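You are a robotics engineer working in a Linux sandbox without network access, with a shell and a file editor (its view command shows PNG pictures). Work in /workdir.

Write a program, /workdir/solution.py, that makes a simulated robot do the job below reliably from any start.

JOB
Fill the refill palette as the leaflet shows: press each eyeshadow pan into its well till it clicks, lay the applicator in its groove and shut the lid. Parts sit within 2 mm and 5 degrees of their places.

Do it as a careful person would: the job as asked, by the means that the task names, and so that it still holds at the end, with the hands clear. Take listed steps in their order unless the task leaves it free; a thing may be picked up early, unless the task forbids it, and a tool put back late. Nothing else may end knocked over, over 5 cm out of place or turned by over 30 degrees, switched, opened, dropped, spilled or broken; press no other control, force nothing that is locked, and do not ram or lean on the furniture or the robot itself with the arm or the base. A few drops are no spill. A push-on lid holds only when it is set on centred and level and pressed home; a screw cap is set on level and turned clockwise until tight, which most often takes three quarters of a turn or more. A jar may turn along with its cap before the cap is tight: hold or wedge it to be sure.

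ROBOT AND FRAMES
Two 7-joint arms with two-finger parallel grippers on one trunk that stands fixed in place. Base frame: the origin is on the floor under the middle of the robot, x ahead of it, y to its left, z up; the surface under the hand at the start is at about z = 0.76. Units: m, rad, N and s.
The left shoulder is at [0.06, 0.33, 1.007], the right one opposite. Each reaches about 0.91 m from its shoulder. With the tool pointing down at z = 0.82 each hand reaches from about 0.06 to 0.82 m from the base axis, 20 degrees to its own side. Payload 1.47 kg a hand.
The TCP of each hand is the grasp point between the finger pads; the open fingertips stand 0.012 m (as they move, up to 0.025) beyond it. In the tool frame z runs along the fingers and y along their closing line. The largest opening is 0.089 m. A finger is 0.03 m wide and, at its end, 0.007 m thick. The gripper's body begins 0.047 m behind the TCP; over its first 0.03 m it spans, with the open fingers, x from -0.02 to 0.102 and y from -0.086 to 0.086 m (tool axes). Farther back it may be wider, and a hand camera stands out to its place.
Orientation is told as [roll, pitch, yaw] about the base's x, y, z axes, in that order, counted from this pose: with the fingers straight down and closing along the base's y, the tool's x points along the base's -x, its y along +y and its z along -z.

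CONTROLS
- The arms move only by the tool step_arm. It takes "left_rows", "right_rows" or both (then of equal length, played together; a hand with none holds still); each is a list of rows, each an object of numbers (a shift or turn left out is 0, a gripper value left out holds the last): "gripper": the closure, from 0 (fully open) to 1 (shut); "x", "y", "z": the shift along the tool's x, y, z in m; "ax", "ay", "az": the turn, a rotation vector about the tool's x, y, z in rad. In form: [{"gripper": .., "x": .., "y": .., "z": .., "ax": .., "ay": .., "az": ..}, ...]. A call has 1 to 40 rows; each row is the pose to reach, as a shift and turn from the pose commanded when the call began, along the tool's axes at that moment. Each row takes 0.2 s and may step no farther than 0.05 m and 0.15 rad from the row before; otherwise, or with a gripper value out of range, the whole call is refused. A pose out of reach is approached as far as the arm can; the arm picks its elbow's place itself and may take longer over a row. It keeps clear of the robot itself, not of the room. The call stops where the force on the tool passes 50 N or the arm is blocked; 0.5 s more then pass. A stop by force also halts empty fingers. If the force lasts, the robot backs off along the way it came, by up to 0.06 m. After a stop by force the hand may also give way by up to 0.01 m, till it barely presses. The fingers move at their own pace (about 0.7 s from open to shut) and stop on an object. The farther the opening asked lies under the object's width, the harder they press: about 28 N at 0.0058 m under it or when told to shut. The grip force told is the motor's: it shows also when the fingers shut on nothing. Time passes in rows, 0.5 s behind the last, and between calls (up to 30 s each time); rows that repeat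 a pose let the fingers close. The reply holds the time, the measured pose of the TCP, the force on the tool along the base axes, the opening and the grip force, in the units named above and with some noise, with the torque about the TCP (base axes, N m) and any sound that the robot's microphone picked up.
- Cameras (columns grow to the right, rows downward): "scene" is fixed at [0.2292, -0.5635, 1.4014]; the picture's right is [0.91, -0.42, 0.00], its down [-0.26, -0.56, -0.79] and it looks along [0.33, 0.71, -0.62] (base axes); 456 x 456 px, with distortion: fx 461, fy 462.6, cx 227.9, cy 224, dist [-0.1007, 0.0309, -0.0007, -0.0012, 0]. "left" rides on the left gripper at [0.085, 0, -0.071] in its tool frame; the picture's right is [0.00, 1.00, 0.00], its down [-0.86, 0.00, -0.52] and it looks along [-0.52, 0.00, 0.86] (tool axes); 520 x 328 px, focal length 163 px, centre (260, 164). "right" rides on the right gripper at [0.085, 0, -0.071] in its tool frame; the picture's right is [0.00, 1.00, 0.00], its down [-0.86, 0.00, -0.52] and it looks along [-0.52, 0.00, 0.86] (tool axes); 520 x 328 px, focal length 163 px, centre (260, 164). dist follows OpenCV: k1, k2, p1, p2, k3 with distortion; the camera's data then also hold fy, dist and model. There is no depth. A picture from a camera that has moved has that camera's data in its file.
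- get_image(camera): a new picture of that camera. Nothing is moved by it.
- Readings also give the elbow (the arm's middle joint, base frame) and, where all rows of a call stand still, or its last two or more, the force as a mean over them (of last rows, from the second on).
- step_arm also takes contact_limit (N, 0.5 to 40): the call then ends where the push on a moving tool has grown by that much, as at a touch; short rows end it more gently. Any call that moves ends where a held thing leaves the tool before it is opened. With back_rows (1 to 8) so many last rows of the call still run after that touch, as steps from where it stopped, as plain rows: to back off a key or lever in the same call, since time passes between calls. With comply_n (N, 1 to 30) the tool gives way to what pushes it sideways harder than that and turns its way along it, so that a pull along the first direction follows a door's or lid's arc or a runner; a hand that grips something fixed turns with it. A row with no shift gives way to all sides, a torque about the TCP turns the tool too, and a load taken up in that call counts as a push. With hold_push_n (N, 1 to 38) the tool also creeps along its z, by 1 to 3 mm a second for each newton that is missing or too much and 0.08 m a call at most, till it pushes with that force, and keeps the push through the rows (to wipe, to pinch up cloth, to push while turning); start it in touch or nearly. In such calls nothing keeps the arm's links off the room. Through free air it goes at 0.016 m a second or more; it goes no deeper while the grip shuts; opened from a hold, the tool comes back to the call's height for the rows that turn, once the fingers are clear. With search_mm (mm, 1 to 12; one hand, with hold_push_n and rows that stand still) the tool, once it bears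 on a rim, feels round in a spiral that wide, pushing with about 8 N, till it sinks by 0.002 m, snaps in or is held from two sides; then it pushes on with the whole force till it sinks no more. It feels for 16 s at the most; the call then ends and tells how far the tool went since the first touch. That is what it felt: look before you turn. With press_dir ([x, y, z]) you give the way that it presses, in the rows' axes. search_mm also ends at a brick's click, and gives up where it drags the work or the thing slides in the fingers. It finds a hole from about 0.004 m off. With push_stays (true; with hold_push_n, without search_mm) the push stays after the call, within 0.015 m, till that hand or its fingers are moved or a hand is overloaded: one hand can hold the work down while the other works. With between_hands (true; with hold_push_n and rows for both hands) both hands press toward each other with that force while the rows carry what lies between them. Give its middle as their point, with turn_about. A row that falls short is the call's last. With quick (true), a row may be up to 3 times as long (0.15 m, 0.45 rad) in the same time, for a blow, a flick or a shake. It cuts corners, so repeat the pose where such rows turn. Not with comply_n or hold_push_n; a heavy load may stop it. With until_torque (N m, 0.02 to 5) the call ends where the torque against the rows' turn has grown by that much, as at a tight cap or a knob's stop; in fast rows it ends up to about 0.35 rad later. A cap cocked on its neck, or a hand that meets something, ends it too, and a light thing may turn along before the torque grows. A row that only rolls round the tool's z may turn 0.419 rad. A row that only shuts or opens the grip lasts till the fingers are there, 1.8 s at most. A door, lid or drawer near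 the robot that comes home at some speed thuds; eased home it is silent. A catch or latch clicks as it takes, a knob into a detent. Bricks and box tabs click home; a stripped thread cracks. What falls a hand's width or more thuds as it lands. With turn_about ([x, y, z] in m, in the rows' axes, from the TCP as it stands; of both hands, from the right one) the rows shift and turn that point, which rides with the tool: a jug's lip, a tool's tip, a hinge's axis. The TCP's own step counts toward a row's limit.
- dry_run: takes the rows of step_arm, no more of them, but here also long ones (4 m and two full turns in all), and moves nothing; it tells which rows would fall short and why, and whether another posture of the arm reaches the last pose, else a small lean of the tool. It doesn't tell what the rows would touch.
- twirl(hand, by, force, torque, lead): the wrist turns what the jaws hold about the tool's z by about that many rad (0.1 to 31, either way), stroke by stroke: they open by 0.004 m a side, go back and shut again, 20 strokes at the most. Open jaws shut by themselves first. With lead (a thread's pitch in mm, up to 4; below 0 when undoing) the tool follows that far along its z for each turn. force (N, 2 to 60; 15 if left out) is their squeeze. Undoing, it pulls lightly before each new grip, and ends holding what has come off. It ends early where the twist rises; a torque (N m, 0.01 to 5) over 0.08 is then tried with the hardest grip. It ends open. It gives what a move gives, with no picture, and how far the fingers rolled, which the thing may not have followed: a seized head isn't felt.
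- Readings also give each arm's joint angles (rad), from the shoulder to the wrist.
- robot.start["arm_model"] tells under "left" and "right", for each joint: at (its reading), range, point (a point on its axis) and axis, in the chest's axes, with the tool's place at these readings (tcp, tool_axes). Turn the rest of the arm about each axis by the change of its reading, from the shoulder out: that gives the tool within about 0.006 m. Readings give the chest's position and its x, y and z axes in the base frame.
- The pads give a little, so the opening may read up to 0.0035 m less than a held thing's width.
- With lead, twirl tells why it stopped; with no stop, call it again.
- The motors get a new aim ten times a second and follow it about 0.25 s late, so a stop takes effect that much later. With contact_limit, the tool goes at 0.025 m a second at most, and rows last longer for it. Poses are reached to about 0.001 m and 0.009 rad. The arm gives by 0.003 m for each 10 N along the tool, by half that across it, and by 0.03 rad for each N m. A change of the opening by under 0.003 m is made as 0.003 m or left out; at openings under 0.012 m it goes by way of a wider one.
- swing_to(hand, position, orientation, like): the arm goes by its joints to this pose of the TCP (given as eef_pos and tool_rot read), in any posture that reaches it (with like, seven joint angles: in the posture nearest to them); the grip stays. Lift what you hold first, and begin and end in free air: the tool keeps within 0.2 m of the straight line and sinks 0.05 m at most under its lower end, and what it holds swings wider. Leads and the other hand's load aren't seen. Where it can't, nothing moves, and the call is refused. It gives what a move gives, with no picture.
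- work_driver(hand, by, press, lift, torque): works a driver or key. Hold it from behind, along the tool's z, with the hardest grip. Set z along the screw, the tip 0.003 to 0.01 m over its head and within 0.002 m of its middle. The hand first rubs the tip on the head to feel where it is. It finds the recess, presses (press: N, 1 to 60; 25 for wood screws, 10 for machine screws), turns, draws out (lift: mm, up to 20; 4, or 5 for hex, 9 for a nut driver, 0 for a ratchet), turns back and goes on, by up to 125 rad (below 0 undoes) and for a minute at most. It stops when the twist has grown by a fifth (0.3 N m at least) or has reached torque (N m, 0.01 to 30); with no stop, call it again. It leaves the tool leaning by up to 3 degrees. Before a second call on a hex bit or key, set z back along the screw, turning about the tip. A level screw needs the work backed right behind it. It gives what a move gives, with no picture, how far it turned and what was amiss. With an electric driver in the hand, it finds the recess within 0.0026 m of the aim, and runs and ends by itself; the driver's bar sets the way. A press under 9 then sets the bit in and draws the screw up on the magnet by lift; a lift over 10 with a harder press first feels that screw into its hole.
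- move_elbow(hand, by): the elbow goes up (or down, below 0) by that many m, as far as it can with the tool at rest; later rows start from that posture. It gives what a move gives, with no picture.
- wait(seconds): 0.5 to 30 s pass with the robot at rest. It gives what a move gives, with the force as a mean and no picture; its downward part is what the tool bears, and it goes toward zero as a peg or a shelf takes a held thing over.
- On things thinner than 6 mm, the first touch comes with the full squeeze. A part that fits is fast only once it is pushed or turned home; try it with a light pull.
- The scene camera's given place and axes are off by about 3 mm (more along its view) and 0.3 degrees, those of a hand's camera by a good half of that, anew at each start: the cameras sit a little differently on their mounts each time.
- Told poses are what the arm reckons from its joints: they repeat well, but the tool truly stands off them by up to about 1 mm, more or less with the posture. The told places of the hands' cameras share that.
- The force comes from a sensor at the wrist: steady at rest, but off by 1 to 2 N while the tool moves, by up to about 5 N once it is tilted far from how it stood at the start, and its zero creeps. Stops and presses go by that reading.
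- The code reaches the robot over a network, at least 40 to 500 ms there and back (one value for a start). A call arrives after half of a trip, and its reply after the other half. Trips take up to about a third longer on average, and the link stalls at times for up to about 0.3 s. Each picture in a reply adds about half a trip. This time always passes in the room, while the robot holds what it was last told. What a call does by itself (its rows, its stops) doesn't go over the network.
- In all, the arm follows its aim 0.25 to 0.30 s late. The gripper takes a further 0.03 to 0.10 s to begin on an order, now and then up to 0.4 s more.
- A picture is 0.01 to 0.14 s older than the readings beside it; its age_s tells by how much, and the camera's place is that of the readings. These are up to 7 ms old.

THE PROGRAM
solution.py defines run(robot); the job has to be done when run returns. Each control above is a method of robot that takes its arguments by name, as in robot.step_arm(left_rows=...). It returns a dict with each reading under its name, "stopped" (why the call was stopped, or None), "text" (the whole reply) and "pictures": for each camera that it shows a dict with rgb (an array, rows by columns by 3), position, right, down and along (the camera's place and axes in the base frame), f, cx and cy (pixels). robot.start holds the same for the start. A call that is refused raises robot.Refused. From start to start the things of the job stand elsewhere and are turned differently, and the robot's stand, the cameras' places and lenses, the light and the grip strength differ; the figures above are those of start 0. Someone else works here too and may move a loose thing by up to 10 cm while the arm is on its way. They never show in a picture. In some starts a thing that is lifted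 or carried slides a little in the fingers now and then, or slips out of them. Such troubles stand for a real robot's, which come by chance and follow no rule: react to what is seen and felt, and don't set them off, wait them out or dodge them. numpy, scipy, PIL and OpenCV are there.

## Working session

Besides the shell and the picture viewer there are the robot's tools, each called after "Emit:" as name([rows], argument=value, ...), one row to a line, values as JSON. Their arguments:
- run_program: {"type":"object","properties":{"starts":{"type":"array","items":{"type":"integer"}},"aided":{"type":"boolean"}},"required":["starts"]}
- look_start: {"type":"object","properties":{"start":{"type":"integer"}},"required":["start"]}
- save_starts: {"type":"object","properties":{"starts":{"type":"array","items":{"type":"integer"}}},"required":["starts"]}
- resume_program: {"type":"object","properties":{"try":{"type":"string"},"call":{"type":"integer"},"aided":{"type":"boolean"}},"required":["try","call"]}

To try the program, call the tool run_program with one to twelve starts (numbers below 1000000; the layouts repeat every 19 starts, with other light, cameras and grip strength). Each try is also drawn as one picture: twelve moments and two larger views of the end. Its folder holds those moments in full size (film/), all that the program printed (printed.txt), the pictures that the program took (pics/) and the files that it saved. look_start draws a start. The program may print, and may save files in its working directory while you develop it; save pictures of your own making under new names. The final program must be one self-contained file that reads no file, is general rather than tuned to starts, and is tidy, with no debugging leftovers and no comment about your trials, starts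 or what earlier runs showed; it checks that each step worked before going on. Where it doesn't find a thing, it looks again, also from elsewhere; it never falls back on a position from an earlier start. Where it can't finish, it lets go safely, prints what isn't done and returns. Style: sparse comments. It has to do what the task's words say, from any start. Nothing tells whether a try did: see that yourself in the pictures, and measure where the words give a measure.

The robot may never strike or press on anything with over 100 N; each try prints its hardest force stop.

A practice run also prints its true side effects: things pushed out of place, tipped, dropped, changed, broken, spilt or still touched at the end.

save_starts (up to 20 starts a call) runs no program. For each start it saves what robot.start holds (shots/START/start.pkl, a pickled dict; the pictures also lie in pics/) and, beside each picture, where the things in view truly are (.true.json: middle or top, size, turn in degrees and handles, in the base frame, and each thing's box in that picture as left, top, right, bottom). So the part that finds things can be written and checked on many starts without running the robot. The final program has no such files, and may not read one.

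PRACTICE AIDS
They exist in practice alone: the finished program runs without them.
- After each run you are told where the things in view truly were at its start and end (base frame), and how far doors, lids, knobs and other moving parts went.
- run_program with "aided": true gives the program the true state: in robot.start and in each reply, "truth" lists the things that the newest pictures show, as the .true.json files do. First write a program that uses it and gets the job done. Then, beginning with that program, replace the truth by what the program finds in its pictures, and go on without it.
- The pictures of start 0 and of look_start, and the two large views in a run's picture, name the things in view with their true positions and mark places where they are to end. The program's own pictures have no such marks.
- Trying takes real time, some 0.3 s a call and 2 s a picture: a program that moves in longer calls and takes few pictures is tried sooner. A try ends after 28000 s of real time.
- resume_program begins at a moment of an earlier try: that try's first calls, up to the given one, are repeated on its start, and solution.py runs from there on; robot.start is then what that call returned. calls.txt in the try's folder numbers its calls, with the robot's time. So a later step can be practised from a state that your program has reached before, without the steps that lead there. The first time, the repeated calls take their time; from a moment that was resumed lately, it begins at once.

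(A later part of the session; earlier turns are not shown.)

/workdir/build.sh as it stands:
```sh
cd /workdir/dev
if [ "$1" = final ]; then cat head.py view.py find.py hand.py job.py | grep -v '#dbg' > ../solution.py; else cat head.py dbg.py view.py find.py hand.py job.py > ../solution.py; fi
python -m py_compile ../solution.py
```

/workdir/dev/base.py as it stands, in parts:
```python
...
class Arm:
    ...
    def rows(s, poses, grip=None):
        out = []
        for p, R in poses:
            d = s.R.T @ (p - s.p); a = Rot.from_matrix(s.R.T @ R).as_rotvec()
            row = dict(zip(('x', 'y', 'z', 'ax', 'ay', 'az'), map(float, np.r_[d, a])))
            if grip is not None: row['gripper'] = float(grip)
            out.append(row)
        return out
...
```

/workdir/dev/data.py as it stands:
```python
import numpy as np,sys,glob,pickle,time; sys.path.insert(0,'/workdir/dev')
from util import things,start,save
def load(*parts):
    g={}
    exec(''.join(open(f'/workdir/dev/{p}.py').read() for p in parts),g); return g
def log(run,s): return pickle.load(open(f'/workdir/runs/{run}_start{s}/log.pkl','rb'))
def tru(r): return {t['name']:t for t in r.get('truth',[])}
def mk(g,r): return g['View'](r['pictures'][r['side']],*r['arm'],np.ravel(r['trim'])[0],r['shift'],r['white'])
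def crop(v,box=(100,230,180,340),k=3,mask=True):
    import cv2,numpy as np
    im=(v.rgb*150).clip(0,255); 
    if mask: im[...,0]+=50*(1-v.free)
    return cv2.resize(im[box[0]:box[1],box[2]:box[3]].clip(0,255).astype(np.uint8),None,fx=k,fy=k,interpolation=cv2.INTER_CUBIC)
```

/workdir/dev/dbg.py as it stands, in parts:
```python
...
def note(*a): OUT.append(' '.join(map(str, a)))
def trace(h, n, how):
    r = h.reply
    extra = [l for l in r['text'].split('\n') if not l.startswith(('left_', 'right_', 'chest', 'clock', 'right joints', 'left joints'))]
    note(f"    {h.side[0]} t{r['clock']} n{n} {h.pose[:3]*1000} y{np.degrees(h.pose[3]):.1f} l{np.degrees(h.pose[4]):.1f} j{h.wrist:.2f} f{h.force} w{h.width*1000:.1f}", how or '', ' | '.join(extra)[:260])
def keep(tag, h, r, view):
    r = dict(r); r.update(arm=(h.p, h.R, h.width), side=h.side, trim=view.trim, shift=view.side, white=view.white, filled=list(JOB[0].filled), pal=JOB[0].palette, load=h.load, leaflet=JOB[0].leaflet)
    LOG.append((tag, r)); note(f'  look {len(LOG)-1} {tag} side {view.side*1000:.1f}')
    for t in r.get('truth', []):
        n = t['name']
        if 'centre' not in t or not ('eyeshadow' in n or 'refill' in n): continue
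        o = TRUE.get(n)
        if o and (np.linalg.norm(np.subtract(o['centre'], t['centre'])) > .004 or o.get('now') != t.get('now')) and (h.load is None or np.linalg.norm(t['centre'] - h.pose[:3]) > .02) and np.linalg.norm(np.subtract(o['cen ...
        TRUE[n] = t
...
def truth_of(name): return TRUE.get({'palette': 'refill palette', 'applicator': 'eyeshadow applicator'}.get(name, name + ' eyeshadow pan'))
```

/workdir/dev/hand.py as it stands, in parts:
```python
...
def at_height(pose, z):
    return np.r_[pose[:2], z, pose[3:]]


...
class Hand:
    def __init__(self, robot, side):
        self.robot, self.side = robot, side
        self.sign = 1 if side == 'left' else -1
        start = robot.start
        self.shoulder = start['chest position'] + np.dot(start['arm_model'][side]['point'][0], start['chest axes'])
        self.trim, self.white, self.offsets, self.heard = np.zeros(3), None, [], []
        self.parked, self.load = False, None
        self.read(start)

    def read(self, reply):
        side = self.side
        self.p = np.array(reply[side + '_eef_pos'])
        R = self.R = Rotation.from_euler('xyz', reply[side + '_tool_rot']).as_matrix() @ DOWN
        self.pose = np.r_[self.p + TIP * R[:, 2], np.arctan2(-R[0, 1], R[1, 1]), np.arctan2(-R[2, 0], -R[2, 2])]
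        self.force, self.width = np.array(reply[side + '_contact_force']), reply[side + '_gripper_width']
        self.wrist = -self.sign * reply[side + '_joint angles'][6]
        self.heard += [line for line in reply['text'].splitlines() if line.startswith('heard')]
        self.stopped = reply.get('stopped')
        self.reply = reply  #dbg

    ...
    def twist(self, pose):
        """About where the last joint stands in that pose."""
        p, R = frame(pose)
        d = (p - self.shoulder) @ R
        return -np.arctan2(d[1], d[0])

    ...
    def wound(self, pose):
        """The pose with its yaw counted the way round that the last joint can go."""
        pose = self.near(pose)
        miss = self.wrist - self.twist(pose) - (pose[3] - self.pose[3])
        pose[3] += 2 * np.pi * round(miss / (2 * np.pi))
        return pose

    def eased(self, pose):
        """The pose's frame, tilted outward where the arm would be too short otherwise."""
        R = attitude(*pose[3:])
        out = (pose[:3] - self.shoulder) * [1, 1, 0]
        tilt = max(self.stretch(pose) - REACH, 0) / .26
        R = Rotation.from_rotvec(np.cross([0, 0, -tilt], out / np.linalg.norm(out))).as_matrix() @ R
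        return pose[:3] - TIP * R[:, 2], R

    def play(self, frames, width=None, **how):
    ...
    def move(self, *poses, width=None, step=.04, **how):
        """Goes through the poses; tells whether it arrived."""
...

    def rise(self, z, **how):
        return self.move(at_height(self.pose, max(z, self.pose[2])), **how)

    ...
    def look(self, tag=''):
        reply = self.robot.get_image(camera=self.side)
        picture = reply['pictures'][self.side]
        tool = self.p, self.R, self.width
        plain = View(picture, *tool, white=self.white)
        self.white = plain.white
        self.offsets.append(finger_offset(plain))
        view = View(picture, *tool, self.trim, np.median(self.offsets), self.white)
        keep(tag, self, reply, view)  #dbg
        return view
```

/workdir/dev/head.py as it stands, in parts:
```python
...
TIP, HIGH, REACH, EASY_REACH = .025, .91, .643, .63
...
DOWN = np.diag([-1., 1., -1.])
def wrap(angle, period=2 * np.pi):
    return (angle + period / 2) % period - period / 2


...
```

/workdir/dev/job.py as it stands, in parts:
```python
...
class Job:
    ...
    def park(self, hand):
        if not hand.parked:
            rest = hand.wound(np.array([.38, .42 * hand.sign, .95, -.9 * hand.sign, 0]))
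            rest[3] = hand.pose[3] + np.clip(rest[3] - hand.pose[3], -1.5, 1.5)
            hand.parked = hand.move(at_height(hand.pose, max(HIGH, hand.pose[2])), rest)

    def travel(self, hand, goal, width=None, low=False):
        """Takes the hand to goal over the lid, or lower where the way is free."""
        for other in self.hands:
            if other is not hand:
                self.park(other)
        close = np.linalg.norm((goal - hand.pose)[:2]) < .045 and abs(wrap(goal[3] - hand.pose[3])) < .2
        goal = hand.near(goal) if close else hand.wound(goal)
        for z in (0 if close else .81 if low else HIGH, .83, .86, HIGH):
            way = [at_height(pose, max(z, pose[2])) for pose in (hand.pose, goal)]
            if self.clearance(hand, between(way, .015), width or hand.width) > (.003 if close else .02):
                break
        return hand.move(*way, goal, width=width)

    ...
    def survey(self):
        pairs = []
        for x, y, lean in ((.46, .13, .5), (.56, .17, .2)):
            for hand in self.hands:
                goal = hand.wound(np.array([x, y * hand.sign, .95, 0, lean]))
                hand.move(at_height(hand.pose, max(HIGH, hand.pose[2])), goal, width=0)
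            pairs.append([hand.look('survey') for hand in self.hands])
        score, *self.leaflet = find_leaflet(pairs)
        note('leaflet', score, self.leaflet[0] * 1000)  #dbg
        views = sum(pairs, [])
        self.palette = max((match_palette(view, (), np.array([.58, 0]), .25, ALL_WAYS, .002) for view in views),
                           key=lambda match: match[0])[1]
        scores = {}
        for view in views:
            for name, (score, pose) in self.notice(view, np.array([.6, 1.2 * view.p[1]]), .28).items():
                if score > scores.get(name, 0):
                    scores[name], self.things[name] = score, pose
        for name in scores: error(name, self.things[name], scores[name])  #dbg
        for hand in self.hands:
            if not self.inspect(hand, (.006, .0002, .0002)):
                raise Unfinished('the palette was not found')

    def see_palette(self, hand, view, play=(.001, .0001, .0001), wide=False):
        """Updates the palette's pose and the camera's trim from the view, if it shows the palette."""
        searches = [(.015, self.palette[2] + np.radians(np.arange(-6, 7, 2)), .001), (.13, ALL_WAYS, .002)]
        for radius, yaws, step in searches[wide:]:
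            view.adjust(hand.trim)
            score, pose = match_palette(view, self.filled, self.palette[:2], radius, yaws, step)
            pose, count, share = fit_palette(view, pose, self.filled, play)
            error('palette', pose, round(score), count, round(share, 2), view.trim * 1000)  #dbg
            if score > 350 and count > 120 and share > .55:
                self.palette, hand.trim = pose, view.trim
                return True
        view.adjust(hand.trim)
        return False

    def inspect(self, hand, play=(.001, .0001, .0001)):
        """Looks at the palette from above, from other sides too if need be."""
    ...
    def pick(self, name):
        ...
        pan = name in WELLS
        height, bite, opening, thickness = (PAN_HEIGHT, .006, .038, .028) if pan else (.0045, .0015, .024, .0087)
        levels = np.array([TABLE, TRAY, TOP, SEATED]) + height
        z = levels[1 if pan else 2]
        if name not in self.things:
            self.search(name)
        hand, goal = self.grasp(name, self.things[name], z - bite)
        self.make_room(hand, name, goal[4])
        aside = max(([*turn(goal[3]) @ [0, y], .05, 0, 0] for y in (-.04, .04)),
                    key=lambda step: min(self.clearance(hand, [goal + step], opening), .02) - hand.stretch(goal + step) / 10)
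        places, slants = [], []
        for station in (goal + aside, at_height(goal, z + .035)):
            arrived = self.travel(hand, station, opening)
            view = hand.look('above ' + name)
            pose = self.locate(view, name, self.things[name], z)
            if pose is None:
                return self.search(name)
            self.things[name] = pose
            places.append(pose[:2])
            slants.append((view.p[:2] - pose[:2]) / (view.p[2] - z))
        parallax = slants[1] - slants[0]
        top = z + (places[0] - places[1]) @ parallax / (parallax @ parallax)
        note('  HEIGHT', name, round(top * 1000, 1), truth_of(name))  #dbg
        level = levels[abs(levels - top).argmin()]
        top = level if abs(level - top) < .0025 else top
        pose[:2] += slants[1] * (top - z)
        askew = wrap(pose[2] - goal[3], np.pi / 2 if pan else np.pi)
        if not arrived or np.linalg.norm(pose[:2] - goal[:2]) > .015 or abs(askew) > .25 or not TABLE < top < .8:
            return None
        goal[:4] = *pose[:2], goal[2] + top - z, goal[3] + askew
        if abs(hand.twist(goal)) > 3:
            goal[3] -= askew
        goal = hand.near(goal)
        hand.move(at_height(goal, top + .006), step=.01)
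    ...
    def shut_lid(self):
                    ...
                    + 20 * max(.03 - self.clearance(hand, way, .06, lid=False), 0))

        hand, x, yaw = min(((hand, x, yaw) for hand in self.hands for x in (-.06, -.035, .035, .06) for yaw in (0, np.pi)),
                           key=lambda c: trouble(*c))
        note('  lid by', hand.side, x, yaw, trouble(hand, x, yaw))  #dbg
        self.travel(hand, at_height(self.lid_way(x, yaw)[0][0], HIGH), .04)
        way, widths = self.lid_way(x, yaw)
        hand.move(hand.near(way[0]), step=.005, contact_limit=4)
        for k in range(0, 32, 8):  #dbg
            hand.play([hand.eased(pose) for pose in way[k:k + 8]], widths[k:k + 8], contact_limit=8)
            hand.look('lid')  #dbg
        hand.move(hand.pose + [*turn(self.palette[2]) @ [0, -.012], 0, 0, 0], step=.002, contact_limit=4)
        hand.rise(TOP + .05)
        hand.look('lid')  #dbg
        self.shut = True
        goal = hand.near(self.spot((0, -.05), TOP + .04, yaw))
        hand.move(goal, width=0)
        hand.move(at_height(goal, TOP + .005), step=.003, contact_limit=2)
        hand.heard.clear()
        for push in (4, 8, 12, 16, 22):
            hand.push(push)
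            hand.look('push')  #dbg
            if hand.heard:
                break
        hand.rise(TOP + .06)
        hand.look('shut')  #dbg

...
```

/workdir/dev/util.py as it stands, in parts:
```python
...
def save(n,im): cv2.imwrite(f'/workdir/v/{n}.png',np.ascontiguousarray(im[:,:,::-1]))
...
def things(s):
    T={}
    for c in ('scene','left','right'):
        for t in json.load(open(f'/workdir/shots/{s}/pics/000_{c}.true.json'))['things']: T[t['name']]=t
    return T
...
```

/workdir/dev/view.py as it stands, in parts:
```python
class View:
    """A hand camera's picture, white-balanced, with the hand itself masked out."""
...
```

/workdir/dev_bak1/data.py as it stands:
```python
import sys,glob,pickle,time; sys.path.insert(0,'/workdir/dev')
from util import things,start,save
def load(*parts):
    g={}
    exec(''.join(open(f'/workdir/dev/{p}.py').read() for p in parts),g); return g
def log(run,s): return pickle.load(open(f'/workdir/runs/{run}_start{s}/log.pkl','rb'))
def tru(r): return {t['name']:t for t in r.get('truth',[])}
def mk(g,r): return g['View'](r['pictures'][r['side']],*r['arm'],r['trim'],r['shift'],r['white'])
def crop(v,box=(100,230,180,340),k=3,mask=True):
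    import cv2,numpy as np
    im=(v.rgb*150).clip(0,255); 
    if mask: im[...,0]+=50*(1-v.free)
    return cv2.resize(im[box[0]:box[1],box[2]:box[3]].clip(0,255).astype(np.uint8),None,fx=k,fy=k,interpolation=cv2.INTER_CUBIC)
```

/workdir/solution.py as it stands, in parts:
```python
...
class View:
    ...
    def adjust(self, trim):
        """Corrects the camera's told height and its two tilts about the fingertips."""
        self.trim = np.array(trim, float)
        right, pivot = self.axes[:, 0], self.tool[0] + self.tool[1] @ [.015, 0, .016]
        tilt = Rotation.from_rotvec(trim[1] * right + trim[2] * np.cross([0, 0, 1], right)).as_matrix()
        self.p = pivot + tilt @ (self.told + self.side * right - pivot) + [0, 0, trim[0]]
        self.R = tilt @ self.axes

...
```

View /workdir/v/a.png

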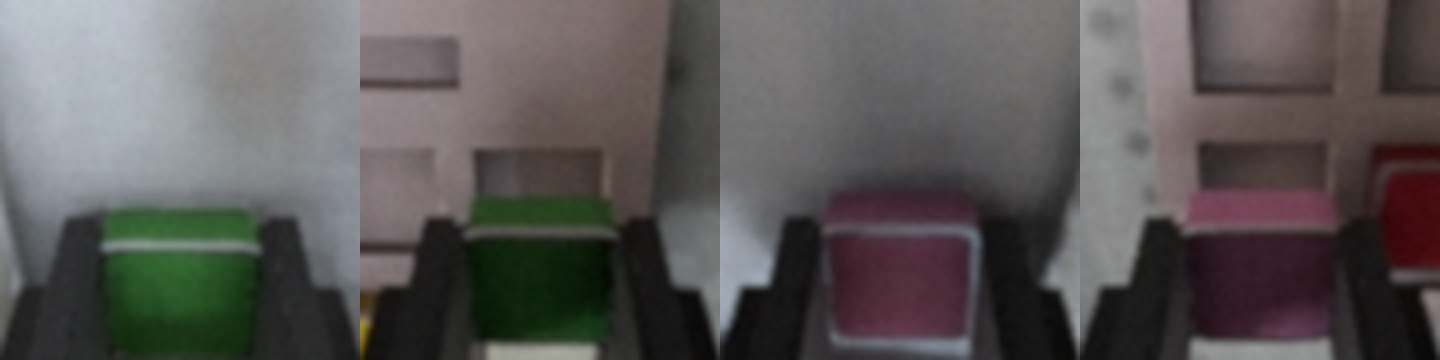

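```bash
cd /workdir && python - <<'E'
p='dev/hand.py'; s=open(p).read()
s=s.replace("self.trim, self.white, self.offsets, self.heard = np.zeros(3), None, [], []","self.lift, self.white, self.offsets, self.heard = 0., None, [], []")
s=s.replace("View(picture, *tool, self.trim,","View(picture, *tool, self.lift,")
s=s.replace("        self.wrist = -self.sign * reply[side + '_joint angles'][6]\n","        self.joints = np.array(reply[side + '_joint angles'])\n")
s=s.replace("miss = self.wrist - self.twist(pose)","miss = -self.sign * self.joints[6] - self.twist(pose)")
s=s.replace('''    def rise(self''','''    def straighten(self):
        """Brings the elbow over the line from shoulder to wrist, from where the arm reaches farthest."""
        if abs(self.joints[2]) > .5:
            out = self.p - self.shoulder
            like = [-self.sign * np.arctan2(out[1], out[0]), -.48, 0, self.joints[3], 0, 1.15, self.joints[6]]
            angles = Rotation.from_matrix(self.R @ DOWN).as_euler('xyz')
            try:
                self.read(self.robot.swing_to(hand=self.side, position=self.p.tolist(), orientation=angles.tolist(),
                                              like=[float(angle) for angle in like]))
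            except self.robot.Refused:
                self.read(self.robot.move_elbow(hand=self.side, by=.2))
            trace(self, 0, 'STRAIGHTEN')  #dbg

    def rise(self''')
open(p,'w').write(s)
p='dev/dbg.py'; s=open(p).read()
s=s.replace("j{h.wrist:.2f}","j{h.joints[[0,1,2]]}{-h.sign*h.joints[6]:.2f}").replace("trim=view.trim","trim=h.lift")
open(p,'w').write(s)
p='dev/job.py'; s=open(p).read()
s=s.replace('''            hand.parked = hand.move(at_height(hand.pose, max(HIGH, hand.pose[2])), rest)
''','''            hand.parked = hand.move(at_height(hand.pose, max(HIGH, hand.pose[2])), rest)
            if hand.parked:
                hand.straighten()
''')
s=s.replace('''        for other in self.hands:
            if other is not hand:
                self.park(other)
        close = np.linalg.norm((goal - hand.pose)[:2]) < .045 and abs(wrap(goal[3] - hand.pose[3])) < .2
''','''        for other in self.hands:
            if other is not hand or abs(hand.joints[0]) > 2.4:
                self.park(other)
        close = np.linalg.norm((goal - hand.pose)[:2]) < .065 and abs(wrap(goal[3] - hand.pose[3])) < .2
''')
s=s.replace('''        pairs = []
        for x, y, lean''','''        pairs = []
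        for hand in self.hands:
            self.park(hand)
        for x, y, lean''')
s=s.replace("self.inspect(hand, (.006, .0002, .0002))","self.inspect(hand, .006)").replace("play=(.001, .0001, .0001)","play=.001")
s=s.replace('''            view.adjust(hand.trim)
            score, pose''','''            view.p[2] = view.told[2] + hand.lift
            score, pose''').replace("round(share, 2), view.trim * 1000)","round(share, 2), round((view.p - view.told)[2] * 1000, 1))")
s=s.replace("self.palette, hand.trim = pose, view.trim","self.palette, hand.lift = pose, (view.p - view.told)[2]").replace("        view.adjust(hand.trim)\n","")
s=s.replace("the camera's trim from","the camera's height from")
s=s.replace("for y in (-.04, .04)),","for y in (-.055, .055)),")
s=s.replace('''        level = levels[abs(levels - top).argmin()]
        top = level if abs(level - top) < .0025 else top
''','''        level = z if abs(z - top) < .0028 else levels[abs(levels - top).argmin()]
        top = level if abs(level - top) < .0028 else top
''')
s=s.replace("note('  HEIGHT', name, round(top * 1000, 1), truth_of(name))","note('  HEIGHT', name, round(top * 1000, 1), (truth_of(name) or {}).get('foot_top_z'))")
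s=s.replace('''        for k in range(0, 32, 8):  #dbg
            hand.play([hand.eased(pose) for pose in way[k:k + 8]], widths[k:k + 8], contact_limit=8)
            hand.look('lid')  #dbg
''','''        hand.play([hand.eased(pose) for pose in way], widths, contact_limit=8)
''')
s=s.replace("""            hand.look('push')  #dbg
""","")
open(p,'w').write(s)
E
sh build.sh && python - <<'E'
import sys; sys.path.insert(0,'/workdir/dev')
from util import *
for s in range(14,19):
    T=things(s); print(s,T['refill palette']['centre'],T['refill palette']['yaw'])
E
cat > sm.sh <<'E'
for d in "$@"; do echo "##### $d: $(tail -1 $d/printed.txt)"; grep -E "^==|PRESS|SEAT|touch |INHAND|CHEAT|LOST|TRUTH|HEIGHT|SLIDE|STRAIGHTEN|out of reach|search|NOTE|thud|pop" $d/trace.txt | grep -v "lid .*10[45]\.[0-9]$" | sed -E "s/^ +[lr] t.*(STRAIGHTEN|out of reach|search_mm|thud|pop).*/<\1>/; s/ eyeshadow pan//; s/\['heard: snap'\]/snap/; s/(INHAND|PRESS|SEAT|HEIGHT) [a-z]+/\1/; s/ tilt / t/; s/(touch [-0-9.]+) \[.*/\1/; s/HEIGHT ([0-9.]+) \[.*, 0\.([0-9]+)\]/H \1(\2)/; s/INHAND/IN/; s/PRESS (l|r)[a-z]+/P\1/" | cut -c1-150 | paste -sd' ' | sed 's/==/\n/g' | tr -s ' '; done
E
```

```text
14 [0.638, -0.062, 0.765] -81.0
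15 [0.55, -0.056, 0.765] 45.0
16 [0.566, -0.022, 0.765] -172.0
17 [0.55, 0.063, 0.765] -158.0
18 [0.513, 0.053, 0.765] -161.0
```

Emit:
run_program(starts=[31,42,45,46,41,43], aided=true)

```text
start 31: the program ran to its end; ended at 447 s after 257 calls; force stops 0; side effects: none; picture: runs/014_start31/film.png
truly, at the start (base frame, m): refill palette middle [0.638, -0.014, 0.765], turned -102.0 degrees; eyeshadow applicator middle [0.61, 0.204, 0.775], turned -80.0 degrees; cream eyeshadow pan middle [0.717, -0.232, 0.77], turned -87.0 degrees; yellow eyeshadow pan middle [0.65, 0.242, 0.77], turned -69.0 degrees; orange eyeshadow pan middle [0.663, -0.261, 0.77], turned -94.0 degrees; red eyeshadow pan middle [0.698, 0.276, 0.77], turned -90.0 degrees; pink eyeshadow pan middle [0.717, -0.287, 0.77], turned -80.0 degrees; green eyeshadow pan middle [0.718, -0.177, 0.77], turned -94.0 degrees; teal eyeshadow pan middle [0.708, 0.222, 0.77], turned -83.0 degrees; blue eyeshadow pan middle [0.664, -0.201, 0.77], turned -101.0 degrees; purple eyeshadow pan middle [0.66, 0.183, 0.77], turned -90.0 degrees; brown eyeshadow pan middle [0.718, 0.168, 0.77], turned -76.0 degrees; right refill tray middle [0.669, -0.231, 0.765], turned -91.0 degrees; stopwatch lanyard middle [0.633, -0.389, 0.763]; little powder bowl middle [0.66, 0.46, 0.776], turned -90.0 degrees; whistle middle [0.639, -0.416, 0.769], turned -100.0 degrees
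truly, at the end (base frame, m): refill palette middle [0.613, -0.007, 0.765], turned -102.0 degrees; eyeshadow applicator middle [0.572, 0.001, 0.77], turned -102.0 degrees; cream eyeshadow pan middle [0.659, 0.059, 0.773], turned -102.0 degrees; yellow eyeshadow pan middle [0.652, 0.022, 0.773], turned -101.0 degrees; orange eyeshadow pan middle [0.644, -0.014, 0.773], turned -102.0 degrees; red eyeshadow pan middle [0.637, -0.05, 0.773], turned 169.0 degrees; pink eyeshadow pan middle [0.63, -0.086, 0.773], turned -11.0 degrees; green eyeshadow pan middle [0.62, 0.067, 0.773], turned -102.0 degrees; teal eyeshadow pan middle [0.613, 0.03, 0.773], turned -102.0 degrees; blue eyeshadow pan middle [0.605, -0.006, 0.773], turned 169.0 degrees; purple eyeshadow pan middle [0.598, -0.042, 0.773], turned -102.0 degrees; brown eyeshadow pan middle [0.59, -0.078, 0.773], turned -102.0 degrees; stopwatch lanyard middle [0.633, -0.389, 0.763]; whistle middle [0.639, -0.416, 0.769], turned -100.0 degrees; little powder bowl middle [0.66, 0.46, 0.776], turned -90.0 degrees; stopwatch middle [0.672, -0.467, 0.769], turned -94.0 degrees
truly, parts that move: refill palette lid turns from 0 (shut) to 105 (open) degrees: 105 at the start, -0 to 105 on the way, -0 at the end; stopwatch reset button slides from 0 (shut) to 2 (open) mm: -0 at the start, -0 to -0 on the way, -0 at the end; little peach compact lid turns from 0 (shut) to 115 (open) degrees: -0 at the start, -0 to -0 on the way, -0 at the end
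done

start 42: the program ran to its end; ended at 66 s after 23 calls; force stops 0; side effects: none; picture: runs/014_start42/film.png
truly, at the start (base frame, m): refill palette middle [0.699, 0.065, 0.765], turned -20.0 degrees; eyeshadow applicator middle [0.654, 0.277, 0.775], turned -88.0 degrees; cream eyeshadow pan middle [0.756, -0.199, 0.77], turned -85.0 degrees; yellow eyeshadow pan middle [0.699, 0.308, 0.77], turned -78.0 degrees; orange eyeshadow pan middle [0.703, -0.23, 0.77], turned -92.0 degrees; red eyeshadow pan middle [0.752, 0.335, 0.77], turned -99.0 degrees; pink eyeshadow pan middle [0.757, -0.254, 0.77], turned -78.0 degrees; green eyeshadow pan middle [0.755, -0.144, 0.77], turned -92.0 degrees; teal eyeshadow pan middle [0.754, 0.28, 0.77], turned -92.0 degrees; blue eyeshadow pan middle [0.701, -0.17, 0.77], turned -99.0 degrees; purple eyeshadow pan middle [0.701, 0.248, 0.77], turned -99.0 degrees; brown eyeshadow pan middle [0.755, 0.225, 0.77], turned -85.0 degrees; right refill tray middle [0.708, -0.2, 0.765], turned -89.0 degrees; stopwatch lanyard middle [0.683, -0.339, 0.763]; whistle middle [0.689, -0.366, 0.769], turned -100.0 degrees; knotted lanyard hank middle [0.718, -0.332, 0.767], turned -98.0 degrees
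truly, at the end (base frame, m): refill palette middle [0.699, 0.065, 0.765], turned -20.0 degrees; eyeshadow applicator middle [0.654, 0.277, 0.775], turned -88.0 degrees; cream eyeshadow pan middle [0.756, -0.199, 0.77], turned -85.0 degrees; yellow eyeshadow pan middle [0.699, 0.308, 0.77], turned -78.0 degrees; orange eyeshadow pan middle [0.703, -0.23, 0.77], turned -92.0 degrees; red eyeshadow pan middle [0.752, 0.335, 0.77], turned -99.0 degrees; pink eyeshadow pan middle [0.757, -0.254, 0.77], turned -78.0 degrees; green eyeshadow pan middle [0.755, -0.144, 0.77], turned -92.0 degrees; teal eyeshadow pan middle [0.754, 0.28, 0.77], turned -92.0 degrees; blue eyeshadow pan middle [0.701, -0.17, 0.77], turned -99.0 degrees; purple eyeshadow pan middle [0.701, 0.248, 0.77], turned -99.0 degrees; brown eyeshadow pan middle [0.755, 0.225, 0.77], turned -85.0 degrees; stopwatch lanyard middle [0.674, -0.41, 0.762]; stopwatch lanyard middle [0.679, -0.403, 0.763]; whistle middle [0.689, -0.366, 0.769], turned -100.0 degrees; stopwatch lanyard middle [0.683, -0.339, 0.763]
truly, parts that move: refill palette lid turns from 0 (shut) to 105 (open) degrees: 105 at the start, 105 to 105 on the way, 105 at the end
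not finished: the palette was not found

start 45: the program ran to its end; ended at 66 s after 21 calls; force stops 0; side effects: none; picture: runs/014_start45/film.png
truly, at the start (base frame, m): refill palette middle [0.627, -0.078, 0.765], turned 28.0 degrees; eyeshadow applicator middle [0.634, 0.159, 0.775], turned -67.0 degrees; cream eyeshadow pan middle [0.72, -0.296, 0.77], turned -85.0 degrees; yellow eyeshadow pan middle [0.665, 0.204, 0.77], turned -57.0 degrees; orange eyeshadow pan middle [0.667, -0.328, 0.77], turned -92.0 degrees; red eyeshadow pan middle [0.706, 0.248, 0.77], turned -78.0 degrees; pink eyeshadow pan middle [0.722, -0.351, 0.77], turned -78.0 degrees; green eyeshadow pan middle [0.719, -0.241, 0.77], turned -92.0 degrees; teal eyeshadow pan middle [0.727, 0.197, 0.77], turned -71.0 degrees; blue eyeshadow pan middle [0.665, -0.268, 0.77], turned -99.0 degrees; purple eyeshadow pan middle [0.688, 0.149, 0.77], turned -78.0 degrees; brown eyeshadow pan middle [0.748, 0.147, 0.77], turned -64.0 degrees; little powder bowl middle [0.66, 0.41, 0.776], turned -90.0 degrees; refill palette lid middle [0.59, -0.007, 0.823], turned to 105.0 degrees (shut 0.0, open 105.0); right refill tray middle [0.672, -0.297, 0.765], turned -89.0 degrees
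truly, at the end (base frame, m): refill palette middle [0.627, -0.078, 0.765], turned 28.0 degrees; eyeshadow applicator middle [0.634, 0.159, 0.775], turned -67.0 degrees; cream eyeshadow pan middle [0.72, -0.296, 0.77], turned -85.0 degrees; yellow eyeshadow pan middle [0.665, 0.204, 0.77], turned -57.0 degrees; orange eyeshadow pan middle [0.667, -0.328, 0.77], turned -92.0 degrees; red eyeshadow pan middle [0.706, 0.248, 0.77], turned -78.0 degrees; pink eyeshadow pan middle [0.722, -0.351, 0.77], turned -78.0 degrees; green eyeshadow pan middle [0.719, -0.241, 0.77], turned -92.0 degrees; teal eyeshadow pan middle [0.727, 0.197, 0.77], turned -71.0 degrees; blue eyeshadow pan middle [0.665, -0.268, 0.77], turned -99.0 degrees; purple eyeshadow pan middle [0.688, 0.149, 0.77], turned -78.0 degrees; brown eyeshadow pan middle [0.748, 0.147, 0.77], turned -64.0 degrees; stopwatch lanyard middle [0.633, -0.439, 0.763]; stopwatch lanyard middle [0.637, -0.443, 0.762]; stopwatch lanyard middle [0.624, -0.51, 0.762]; whistle middle [0.639, -0.466, 0.769], turned -100.0 degrees
truly, parts that move: refill palette lid turns from 0 (shut) to 105 (open) degrees: 105 at the start, 105 to 105 on the way, 105 at the end
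not finished: the palette was not found

start 46: the program ran to its end; ended at 472 s after 243 calls; force stops 0; side effects: none; picture: runs/014_start46/film.png
truly, at the start (base frame, m): refill palette middle [0.589, -0.085, 0.765], turned -166.0 degrees; eyeshadow applicator middle [0.561, 0.105, 0.775], turned -77.0 degrees; cream eyeshadow pan middle [0.668, -0.293, 0.77], turned -85.0 degrees; yellow eyeshadow pan middle [0.599, 0.145, 0.77], turned -67.0 degrees; orange eyeshadow pan middle [0.615, -0.325, 0.77], turned -92.0 degrees; red eyeshadow pan middle [0.647, 0.181, 0.77], turned -88.0 degrees; pink eyeshadow pan middle [0.67, -0.348, 0.77], turned -78.0 degrees; green eyeshadow pan middle [0.666, -0.238, 0.77], turned -92.0 degrees; teal eyeshadow pan middle [0.659, 0.127, 0.77], turned -81.0 degrees; blue eyeshadow pan middle [0.613, -0.265, 0.77], turned -99.0 degrees; purple eyeshadow pan middle [0.612, 0.086, 0.77], turned -88.0 degrees; brown eyeshadow pan middle [0.671, 0.073, 0.77], turned -74.0 degrees; refill palette lid middle [0.608, -0.163, 0.823], turned to 105.0 degrees (shut 0.0, open 105.0); right refill tray middle [0.62, -0.294, 0.765], turned -88.0 degrees; stopwatch lanyard middle [0.583, -0.489, 0.763]; knotted lanyard hank middle [0.618, -0.482, 0.767], turned -98.0 degrees
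truly, at the end (base frame, m): refill palette middle [0.564, -0.082, 0.765], turned -167.0 degrees; eyeshadow applicator middle [0.555, -0.04, 0.77], turned -167.0 degrees; cream eyeshadow pan middle [0.643, -0.097, 0.773], turned 103.0 degrees; yellow eyeshadow pan middle [0.607, -0.105, 0.773], turned -77.0 degrees; orange eyeshadow pan middle [0.571, -0.113, 0.773], turned -77.0 degrees; red eyeshadow pan middle [0.535, -0.121, 0.773], turned -77.0 degrees; pink eyeshadow pan middle [0.499, -0.13, 0.773], turned -77.0 degrees; green eyeshadow pan middle [0.634, -0.058, 0.773], turned 103.0 degrees; teal eyeshadow pan middle [0.598, -0.066, 0.773], turned -77.0 degrees; blue eyeshadow pan middle [0.562, -0.074, 0.773], turned -167.0 degrees; purple eyeshadow pan middle [0.526, -0.082, 0.773], turned -77.0 degrees; brown eyeshadow pan middle [0.49, -0.091, 0.773], turned -77.0 degrees; stopwatch lanyard middle [0.583, -0.489, 0.763]; stopwatch lanyard middle [0.587, -0.493, 0.762]; whistle middle [0.589, -0.516, 0.769], turned -100.0 degrees; little powder bowl middle [0.61, 0.36, 0.776], turned -90.0 degrees
truly, parts that move: refill palette lid turns from 0 (shut) to 105 (open) degrees: 105 at the start, -0 to 105 on the way, -0 at the end
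done

start 41: the program ran to its end; ended at 519 s after 244 calls; force stops 0; side effects: none; picture: runs/014_start41/film.png
truly, at the start (base frame, m): refill palette middle [0.63, -0.064, 0.765], turned -89.0 degrees; eyeshadow applicator middle [0.575, 0.185, 0.775], turned -98.0 degrees; cream eyeshadow pan middle [0.659, -0.278, 0.77], turned -88.0 degrees; yellow eyeshadow pan middle [0.625, 0.208, 0.77], turned -88.0 degrees; orange eyeshadow pan middle [0.605, -0.307, 0.77], turned -95.0 degrees; red eyeshadow pan middle [0.682, 0.225, 0.77], turned -109.0 degrees; pink eyeshadow pan middle [0.658, -0.333, 0.77], turned -81.0 degrees; green eyeshadow pan middle [0.66, -0.223, 0.77], turned -95.0 degrees; teal eyeshadow pan middle [0.674, 0.171, 0.77], turned -102.0 degrees; blue eyeshadow pan middle [0.606, -0.247, 0.77], turned -102.0 degrees; purple eyeshadow pan middle [0.616, 0.149, 0.77], turned -109.0 degrees; brown eyeshadow pan middle [0.666, 0.116, 0.77], turned -95.0 degrees; left refill tray middle [0.627, 0.178, 0.765], turned -98.0 degrees; refill palette lid middle [0.71, -0.064, 0.823], turned to 105.0 degrees (shut 0.0, open 105.0); right refill tray middle [0.611, -0.277, 0.765], turned -91.0 degrees; little powder bowl middle [0.61, 0.41, 0.776], turned -90.0 degrees
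truly, at the end (base frame, m): refill palette middle [0.602, -0.059, 0.765], turned -90.0 degrees; eyeshadow applicator middle [0.56, -0.059, 0.77], turned -90.0 degrees; cream eyeshadow pan middle [0.634, 0.015, 0.773], turned 0.0 degrees; yellow eyeshadow pan middle [0.634, -0.022, 0.773], turned -90.0 degrees; orange eyeshadow pan middle [0.634, -0.059, 0.773], turned 0.0 degrees; red eyeshadow pan middle [0.634, -0.096, 0.773], turned 180.0 degrees; pink eyeshadow pan middle [0.634, -0.133, 0.773], turned 0.0 degrees; green eyeshadow pan middle [0.594, 0.015, 0.773], turned 180.0 degrees; teal eyeshadow pan middle [0.594, -0.022, 0.773], turned 90.0 degrees; blue eyeshadow pan middle [0.594, -0.059, 0.773], turned -90.0 degrees; purple eyeshadow pan middle [0.594, -0.096, 0.773], turned 180.0 degrees; brown eyeshadow pan middle [0.594, -0.133, 0.773], turned 0.0 degrees; stopwatch lanyard middle [0.583, -0.439, 0.763]; stopwatch lanyard middle [0.587, -0.443, 0.762]; whistle middle [0.589, -0.466, 0.769], turned -100.0 degrees; little powder bowl middle [0.61, 0.41, 0.776], turned -90.0 degrees
truly, parts that move: refill palette lid turns from 0 (shut) to 105 (open) degrees: 105 at the start, -0 to 105 on the way, -0 at the end
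done

start 43: the program ran to its end; ended at 76 s after 24 calls; force stops 0; side effects: none; picture: runs/014_start43/film.png
truly, at the start (base frame, m): refill palette middle [0.646, -0.014, 0.765], turned -79.0 degrees; eyeshadow applicator middle [0.641, 0.261, 0.775], turned -95.0 degrees; cream eyeshadow pan middle [0.703, -0.238, 0.77], turned -85.0 degrees; yellow eyeshadow pan middle [0.69, 0.287, 0.77], turned -84.0 degrees; orange eyeshadow pan middle [0.649, -0.269, 0.77], turned -92.0 degrees; red eyeshadow pan middle [0.746, 0.307, 0.77], turned -105.0 degrees; pink eyeshadow pan middle [0.704, -0.293, 0.77], turned -78.0 degrees; green eyeshadow pan middle [0.702, -0.183, 0.77], turned -92.0 degrees; teal eyeshadow pan middle [0.741, 0.252, 0.77], turned -98.0 degrees; blue eyeshadow pan middle [0.648, -0.209, 0.77], turned -99.0 degrees; purple eyeshadow pan middle [0.685, 0.227, 0.77], turned -105.0 degrees; brown eyeshadow pan middle [0.737, 0.198, 0.77], turned -91.0 degrees; right refill tray middle [0.655, -0.239, 0.765], turned -89.0 degrees; little powder bowl middle [0.66, 0.46, 0.776], turned -90.0 degrees; knotted lanyard hank middle [0.668, -0.382, 0.767], turned -98.0 degrees; whistle middle [0.639, -0.416, 0.769], turned -100.0 degrees
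truly, at the end (base frame, m): refill palette middle [0.646, -0.014, 0.765], turned -79.0 degrees; eyeshadow applicator middle [0.641, 0.261, 0.775], turned -95.0 degrees; cream eyeshadow pan middle [0.703, -0.238, 0.77], turned -85.0 degrees; yellow eyeshadow pan middle [0.69, 0.287, 0.77], turned -84.0 degrees; orange eyeshadow pan middle [0.649, -0.269, 0.77], turned -92.0 degrees; red eyeshadow pan middle [0.746, 0.307, 0.77], turned -105.0 degrees; pink eyeshadow pan middle [0.704, -0.293, 0.77], turned -78.0 degrees; green eyeshadow pan middle [0.702, -0.183, 0.77], turned -92.0 degrees; teal eyeshadow pan middle [0.741, 0.252, 0.77], turned -98.0 degrees; blue eyeshadow pan middle [0.648, -0.209, 0.77], turned -99.0 degrees; purple eyeshadow pan middle [0.685, 0.227, 0.77], turned -105.0 degrees; brown eyeshadow pan middle [0.737, 0.198, 0.77], turned -91.0 degrees; stopwatch lanyard middle [0.624, -0.46, 0.762]; stopwatch lanyard middle [0.628, -0.452, 0.763]; stopwatch lanyard middle [0.633, -0.389, 0.763]; whistle middle [0.639, -0.416, 0.769], turned -100.0 degrees
truly, parts that move: refill palette lid turns from 0 (shut) to 105 (open) degrees: 105 at the start, 105 to 105 on the way, 105 at the end
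not finished: the palette was not found
```

```bash
cd /workdir; sh sm.sh runs/014_*
```

```text
##### runs/014_start31: done
<STRAIGHTEN> <STRAIGHTEN> 
 cream SLIDE [-50. 0.] TRUTH refill palette [0.638, -0.014, 0.765] -> [0.588, -0.013, 0.765] -101.0 0 H 776.4(777) IN [ 0.1 -0.9 -0.4] t0 touch 3.4 Pr -0.1 snap SEAT [0.4 0.6] 0.773 0 
 yellow H 777.4(777) IN [-2. 0.2 -0.8] t1 touch 3.1 Pl -0.1 snap SEAT [ 0.3 -0.4] 0.773 0 
 orange H 776.7(777) TRUTH orange [0.663, -0.261, 0.77] -> [0.62, -0.266, 0.77] -96.0 0 H 776.7(777) H 777.3(777) IN [ 1.3 -0.1 -0.3] t0 touch 0.8 Pr -0.1 snap SEAT [-0.2 0.6] 0.773 0 
 red H 777.5(777) IN [-1. -0.2 -0. ] t0 touch 3.3 Pl -0.2 snap SEAT [-0.4 -0.4] 0.773 0 
 pink H 777.6(777) IN [ 0.4 -0.2 -0.4] t0 touch 3.1 Pr 0.0 snap SEAT [-0.1 0.1] 0.773 0 
 green H 777.7(777) IN [ 0.9 0.1 -0.7] t1 touch 1.1 Pr -0.1 snap SEAT [-0. 0.4] 0.773 0 
 teal H 778.0(777) IN [-1.3 0.5 -0.7] t1 touch 1.2 Pl -0.1 snap SEAT [-0.2 0.1] 0.773 0 
 blue H 777.9(777) IN [-1.1 -0.2 -0.4] t0 touch 4.1 Pr -0.2 snap SEAT [-0.5 0.7] 0.773 0 
 purple <STRAIGHTEN> H 776.7(777) IN [-1. 0.2 0.5] t1 touch 1.4 Pl 0.1 snap SEAT [-0.4 -0.6] 0.773 0 
 brown H 776.6(777) IN [-1.6 -0. 0.2] t1 touch 3.8 Pl -0.1 snap SEAT [-0.7 0.1] 0.773 0 SLIDE [25. -0.2] TRUTH refill palette [0.586, -0.008, 0.765] -> [0.611, -0.007, 0.765] -102.0 0 TRUTH cream [0.633, 0.058, 0.773] -> [0.658, 0.059, 0.773] -102.0 0 TRUTH yellow [0.625, 0.022, 0.773] -> [0.65, 0.023, 0.773] -102.0 0 TRUTH orange [0.618, -0.014, 0.773] -> [0.642, -0.014, 0.773] -102.0 0 TRUTH red [0.61, -0.05, 0.773] -> [0.635, -0.05, 0.773] 168.0 0 TRUTH pink [0.602, -0.087, 0.773] -> [0.627, -0.086, 0.773] -12.0 0 TRUTH green [0.594, 0.066, 0.773] -> [0.619, 0.067, 0.773] -102.0 0 TRUTH teal [0.586, 0.03, 0.773] -> [0.611, 0.031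, 0.773] -102.0 0 TRUTH blue [0.578, -0.006, 0.773] -> [0.603, -0.005, 0.773] 168.0 0 TRUTH purple [0.571, -0.042, 0.773] -> [0.596, -0.042, 0.773] -102.0 0 TRUTH brown [0.563, -0.078, 0.773] -> [0.588, -0.078, 0.773] -102.0 0 
 applicator H 775.3(78) IN [-1.9 -0.1 0.4] t0 TRUTH eyeshadow applicator [0.571, 0.005, 0.798] -> [0.572, 0.001, 0.77] -102.0 0 SEAT [0.7 0.2] 0.77 0 
 lid TRUTH refill palette lid [0.691, -0.023, 0.823] -> [0.618, -0.009, 0.798] None None 17.8 TRUTH refill palette lid [0.618, -0.009, 0.798] -> [0.613, -0.007, 0.781] None None -0.0
##### runs/014_start41: done
<STRAIGHTEN> 
 cream SLIDE [-60. 0.] TRUTH refill palette [0.63, -0.064, 0.765] -> [0.57, -0.065, 0.765] -90.0 0 H 775.0(777) IN [-1.4 -0.3 -0.7] t1 touch 1.4 Pr 0.2 snap SEAT [ 0. -1.] 0.773 0 
 yellow H 778.0(777) IN [-1.6 0. -0.4] t1 touch 1.4 Pl 0.1 snap SEAT [-1. 0.] 0.773 0 
 orange H 775.6(777) IN [-1.1 -0.1 -0.5] t1 touch 4.9 Pr -0.1 snap SEAT [0. 0.] 0.773 0 
 red H 777.6(777) IN [-0.7 -0.1 -0.3] t1 touch 1.2 Pl -0.0 snap SEAT [0. 0.] 0.773 0 
 pink H 774.8(777) IN [-1.8 -0.5 0.4] t0 touch 4.1 <search_mm> Pr 0.1 snap SEAT [0. 1.] 0.773 0 
 green H 777.0(777) IN [ 1.4 -0.4 -0.7] t0 touch 3.8 <search_mm> Pr 0.0 snap SEAT [0. 0.] 0.773 0 
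 teal H 778.2(777) IN [-1.4 -0.1 0.1] t1 touch 1.2 Pl -0.1 snap SEAT [0. 0.] 0.773 0 
 blue H 778.1(777) IN [-0.5 -0.1 0.2] t0 touch 1.4 Pr 0.2 snap SEAT [-0. 0.] 0.773 0 
 purple H 777.6(777) IN [-1.1 0.4 -0.6] t1 touch 3.4 Pl -1.1 snap SEAT [0. 0.] 0.773 0 
 brown H 778.5(777) IN [-3.7 -0.2 0.7] t1 touch 3.8 Pl -0.3 snap SEAT [ 0. -1.] 0.773 0 SLIDE [34.6 0.2] TRUTH refill palette [0.57, -0.06, 0.765] -> [0.602, -0.059, 0.765] -90.0 0 TRUTH cream [0.602, 0.014, 0.773] -> [0.634, 0.015, 0.773] 0.0 0 TRUTH yellow [0.602, -0.023, 0.773] -> [0.634, -0.022, 0.773] -90.0 0 TRUTH orange [0.602, -0.06, 0.773] -> [0.634, -0.059, 0.773] 0.0 0 TRUTH red [0.602, -0.097, 0.773] -> [0.634, -0.096, 0.773] 180.0 0 TRUTH pink [0.601, -0.134, 0.773] -> [0.634, -0.133, 0.773] 0.0 0 TRUTH green [0.562, 0.014, 0.773] -> [0.594, 0.015, 0.773] 180.0 0 TRUTH teal [0.562, -0.023, 0.773] -> [0.594, -0.022, 0.773] 90.0 0 TRUTH blue [0.562, -0.06, 0.773] -> [0.594, -0.059, 0.773] -90.0 0 TRUTH purple [0.562, -0.097, 0.773] -> [0.594, -0.096, 0.773] 180.0 0 TRUTH brown [0.561, -0.134, 0.773] -> [0.594, -0.133, 0.773] 0.0 0 
 applicator H 776.6(78) IN [-1.7 0.1 0.2] t1 SEAT [-0. 0.] 0.77 0 
 lid TRUTH refill palette lid [0.682, -0.06, 0.823] -> [0.608, -0.059, 0.799] None None 19.3 TRUTH refill palette lid [0.608, -0.059, 0.799] -> [0.601, -0.059, 0.781] None None -0.0
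##### runs/014_start42: not finished: the palette was not found
<STRAIGHTEN>
##### runs/014_start43: not finished: the palette was not found
<STRAIGHTEN> <STRAIGHTEN>
##### runs/014_start45: not finished: the palette was not found
<STRAIGHTEN>
##### runs/014_start46: done
<STRAIGHTEN> <STRAIGHTEN> 
 cream SLIDE [-30. 0.] TRUTH refill palette [0.589, -0.085, 0.765] -> [0.558, -0.084, 0.765] -166.0 0 H 776.6(777) IN [-1.9 0.1 0.3] t0 touch 3.2 Pr -0.1 snap SEAT [ 0.2 -0.6] 0.773 0 
 yellow H 776.7(777) IN [ 0.7 0.7 -1. ] t0 touch 2.9 Pl -0.0 snap SEAT [ 0.1 -0.9] 0.773 0 
 orange H 777.2(777) IN [-1. -0.3 -0.2] t1 touch 1.3 Pr -0.1 snap SEAT [-0.8 0. ] 0.773 0 
 red H 778.7(777) IN [ 0.9 -0.2 0.6] t0 touch 1.0 Pl 0.1 snap SEAT [ 0. -0.5] 0.773 0 
 pink <STRAIGHTEN> H 778.3(777) IN [-0.8 -0.4 0.1] t1 touch 1.4 Pr 0.1 snap SEAT [0.4 1.1] 0.773 0 
 green H 776.4(777) IN [-1.7 -0.2 0.3] t1 touch 1.3 Pr 0.2 snap SEAT [ 0.2 -0.6] 0.773 0 
 teal H 778.2(777) IN [ 1.5 0.2 -0. ] t1 touch 1.3 Pl -0.2 snap SEAT [0.3 0.1] 0.773 0 
 blue H 778.2(777) IN [-1.9 0.1 -0.6] t1 touch 3.4 Pr -0.2 snap TRUTH blue [0.561, -0.079, 0.793] -> [0.561, -0.075, 0.773] -167.0 0 SEAT [ 0.1 -0.2] 0.773 0 
 purple TRUTH purple [0.612, 0.086, 0.77] -> [0.627, 0.168, 0.77] -95.0 0 look 50 search purple side -1.3 H 777.7(777) IN [0.8 0.4 0.3] t1 touch 3.5 Pl 0.1 snap SEAT [0.3 0.4] 0.773 0 
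 brown H 776.8(777) IN [0.1 0.3 0.4] t0 touch 3.1 Pl 0.1 snap SEAT [0.1 0.1] 0.773 0 
 applicator H 775.9(78) IN [-0.3 -0. -0.3] t0 SEAT [-0.5 0. ] 0.77 0 
 lid TRUTH refill palette lid [0.582, -0.16, 0.823] -> [0.565, -0.088, 0.798] None None 18.4 TRUTH refill palette lid [0.565, -0.088, 0.798] -> [0.564, -0.082, 0.781] None None -0.0
```

```bash
cd /workdir; for s in 42 43 45; do echo "## $s"; grep -vE "found (cream|yellow|orange|red|pink|green|teal|blue|purple|brown|appl)|survey" runs/014_start$s/trace.txt | sed -n '/leaflet/,$p' | cut -c1-150; done; cat > t1.py <<'E'
import sys; sys.path.insert(0,'dev')
from data import *
G=load('head','view','find','hand'); rows=[]
for s in (42,43,45):
    L=log('014',s); rows.append(np.hstack([crop(mk(G,L[i][1]),(0,328,0,520),1,False) for i in (4,-2,-1)]))
save('a',np.vstack(rows))
E
python t1.py
```

```text
## 42
leaflet 116.93735864758492 [ 826.2 -125.9  760. ]
    r t45.3 n15 [ 380.2 -420.9  952.2] y-86.0 l0.3 j[ 0.1 -0.5 -0.3]-1.76 f[0.2 0.3 0.2] w0.0  
    l t47.5 n8 [718.3  64.6 910.6] y0.2 l3.1 j[ 0.4  1.  -0. ]2.76 f[0.1 0.1 0.3] w0.0  
  look 4 inspect side -0.7
  found palette [697.3  65.  339.9] err [-1.7  0.  -0.2] 731 564 0.73 -2.5
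    l t51.9 n15 [378.6 419.6 950.4] y86.4 l-0.0 j[ 0.1 -0.5 -0.3]1.76 f[ 0.4  0.2 -0.1] w0.0  
    r t56.0 n17 [665.7  37.6 910.6] y9.1 l2.7 j[0.5 1.  0.1]-2.73 f[-0.1  0.3  0.2] w0.0  
  look 5 inspect side 2.8
  found palette [698.8  64.6 339.8] err [-0.2 -0.4 -0.2] 641 307 0.45 3.9
    r t58.4 n5 [641.5  75.  909.4] y8.5 l2.7 j[0.6 1.  0.1]-2.66 f[0.  0.4 0.2] w0.0  
  look 6 inspect side 2.9
  found palette [699.   64.5 339.8] err [ 0.  -0.5 -0.2] 624 321 0.48 4.2
    r t61.0 n6 [691.2  -2.  909.2] y9.2 l3.2 j[0.4 1.  0.1]-2.80 f[0.  0.6 0.4] w0.0  
  look 7 inspect side 2.8
  found palette [698.9  65.  339.8] err [-0.1 -0.  -0.2] 716 192 0.26 3.9
## 43
leaflet 189.21864952147007 [ 779. -136.  760.]
    r t49.9 n15 [ 379.2 -418.5  950.1] y-86.1 l-0.2 j[ 0.1 -0.5 -0.3]-1.76 f[ 0.2  0.2 -0.1] w0.0  
    l t52.7 n9 [665.4 -16.1 909.6] y-7.2 l0.5 j[ 0.6  1.  -0.2]2.81 f[-0.1  0.3  0.4] w0.0  
  look 4 inspect side 0.2
  found palette [645.5 -14.7 280.8] err [-0.5 -0.7 -0.2] 696 688 0.89 1.7
    l t58.2 n16 [382.4 421.1 948.2] y78.5 l-0.4 j[ 0.4 -0.6 -0.6]1.75 f[ 0.  -0.1 -0.4] w0.0  
    l t59.9 n0 [382.4 420.9 948.5] y78.5 l-0.4 j[-0.1 -0.5 -0.1]1.99 f[-0.3 -0.1  0. ] w0.0 STRAIGHTEN 
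    r t64.1 n16 [664.8 -13.4 907.8] y5.7 l-0.1 j[0.5 0.9 0. ]-2.74 f[0.  0.2 0.1] w0.0  
  look 5 inspect side -0.2
  found palette [644.3 -14.3 280.7] err [-1.7 -0.3 -0.3] 711 398 0.52 3.9
    r t67.2 n5 [661.5  36.8 910.8] y5.2 l1.6 j[0.5 1.  0. ]-2.67 f[ 0.   0.  -0.3] w0.0  
  look 6 inspect side -0.2
  found palette [644.9 -13.9 280.7] err [-1.1  0.1 -0.3] 683 337 0.44 3.9
    r t70.6 n6 [669.4 -62.5 909. ] y5.3 l0.1 j[0.4 0.7 0.1]-2.80 f[-0.2  0.3 -0.6] w0.0  
  look 7 inspect side -0.2
  found palette [644.7 -14.1 280.7] err [-1.3 -0.1 -0.3] 710 418 0.54 3.5
## 45
leaflet 243.7994975671172 [ 774. -176.  760.]
    r t49.1 n15 [ 379.4 -419.9  949.9] y-86.1 l-0.0 j[ 0.1 -0.5 -0.3]-1.76 f[ 0.1 -0.1 -0.2] w0.0  
    l t52.1 n10 [640.  -74.1 909.7] y-12.7 l2.4 j[ 0.7  1.  -0.1]2.78 f[-0.3 -0.1  0.4] w0.0  
  look 4 inspect side 0.6
  found palette [626.5 -77.6  27.5] err [-0.5  0.4 -0.5] 680 397 0.52 -2.9
    l t55.3 n5 [658.8 -30.9 909.9] y-12.7 l1.1 j[ 0.6  1.  -0.1]2.85 f[0.1 0.1 0.1] w0.0  
  look 5 inspect side 0.7
  found palette [626.7 -77.7  27.5] err [-0.3  0.3 -0.5] 581 329 0.43 -3.0
    l t58.6 n6 [ 611.4 -112.2  910. ] y-12.4 l2.1 j[ 0.7  1.  -0.1]2.71 f[0.3 0.1 0.1] w0.0  
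  look 6 inspect side 0.6
  found palette [626.6 -77.7  27.5] err [-0.4  0.3 -0.5] 702 326 0.42 -3.5
```

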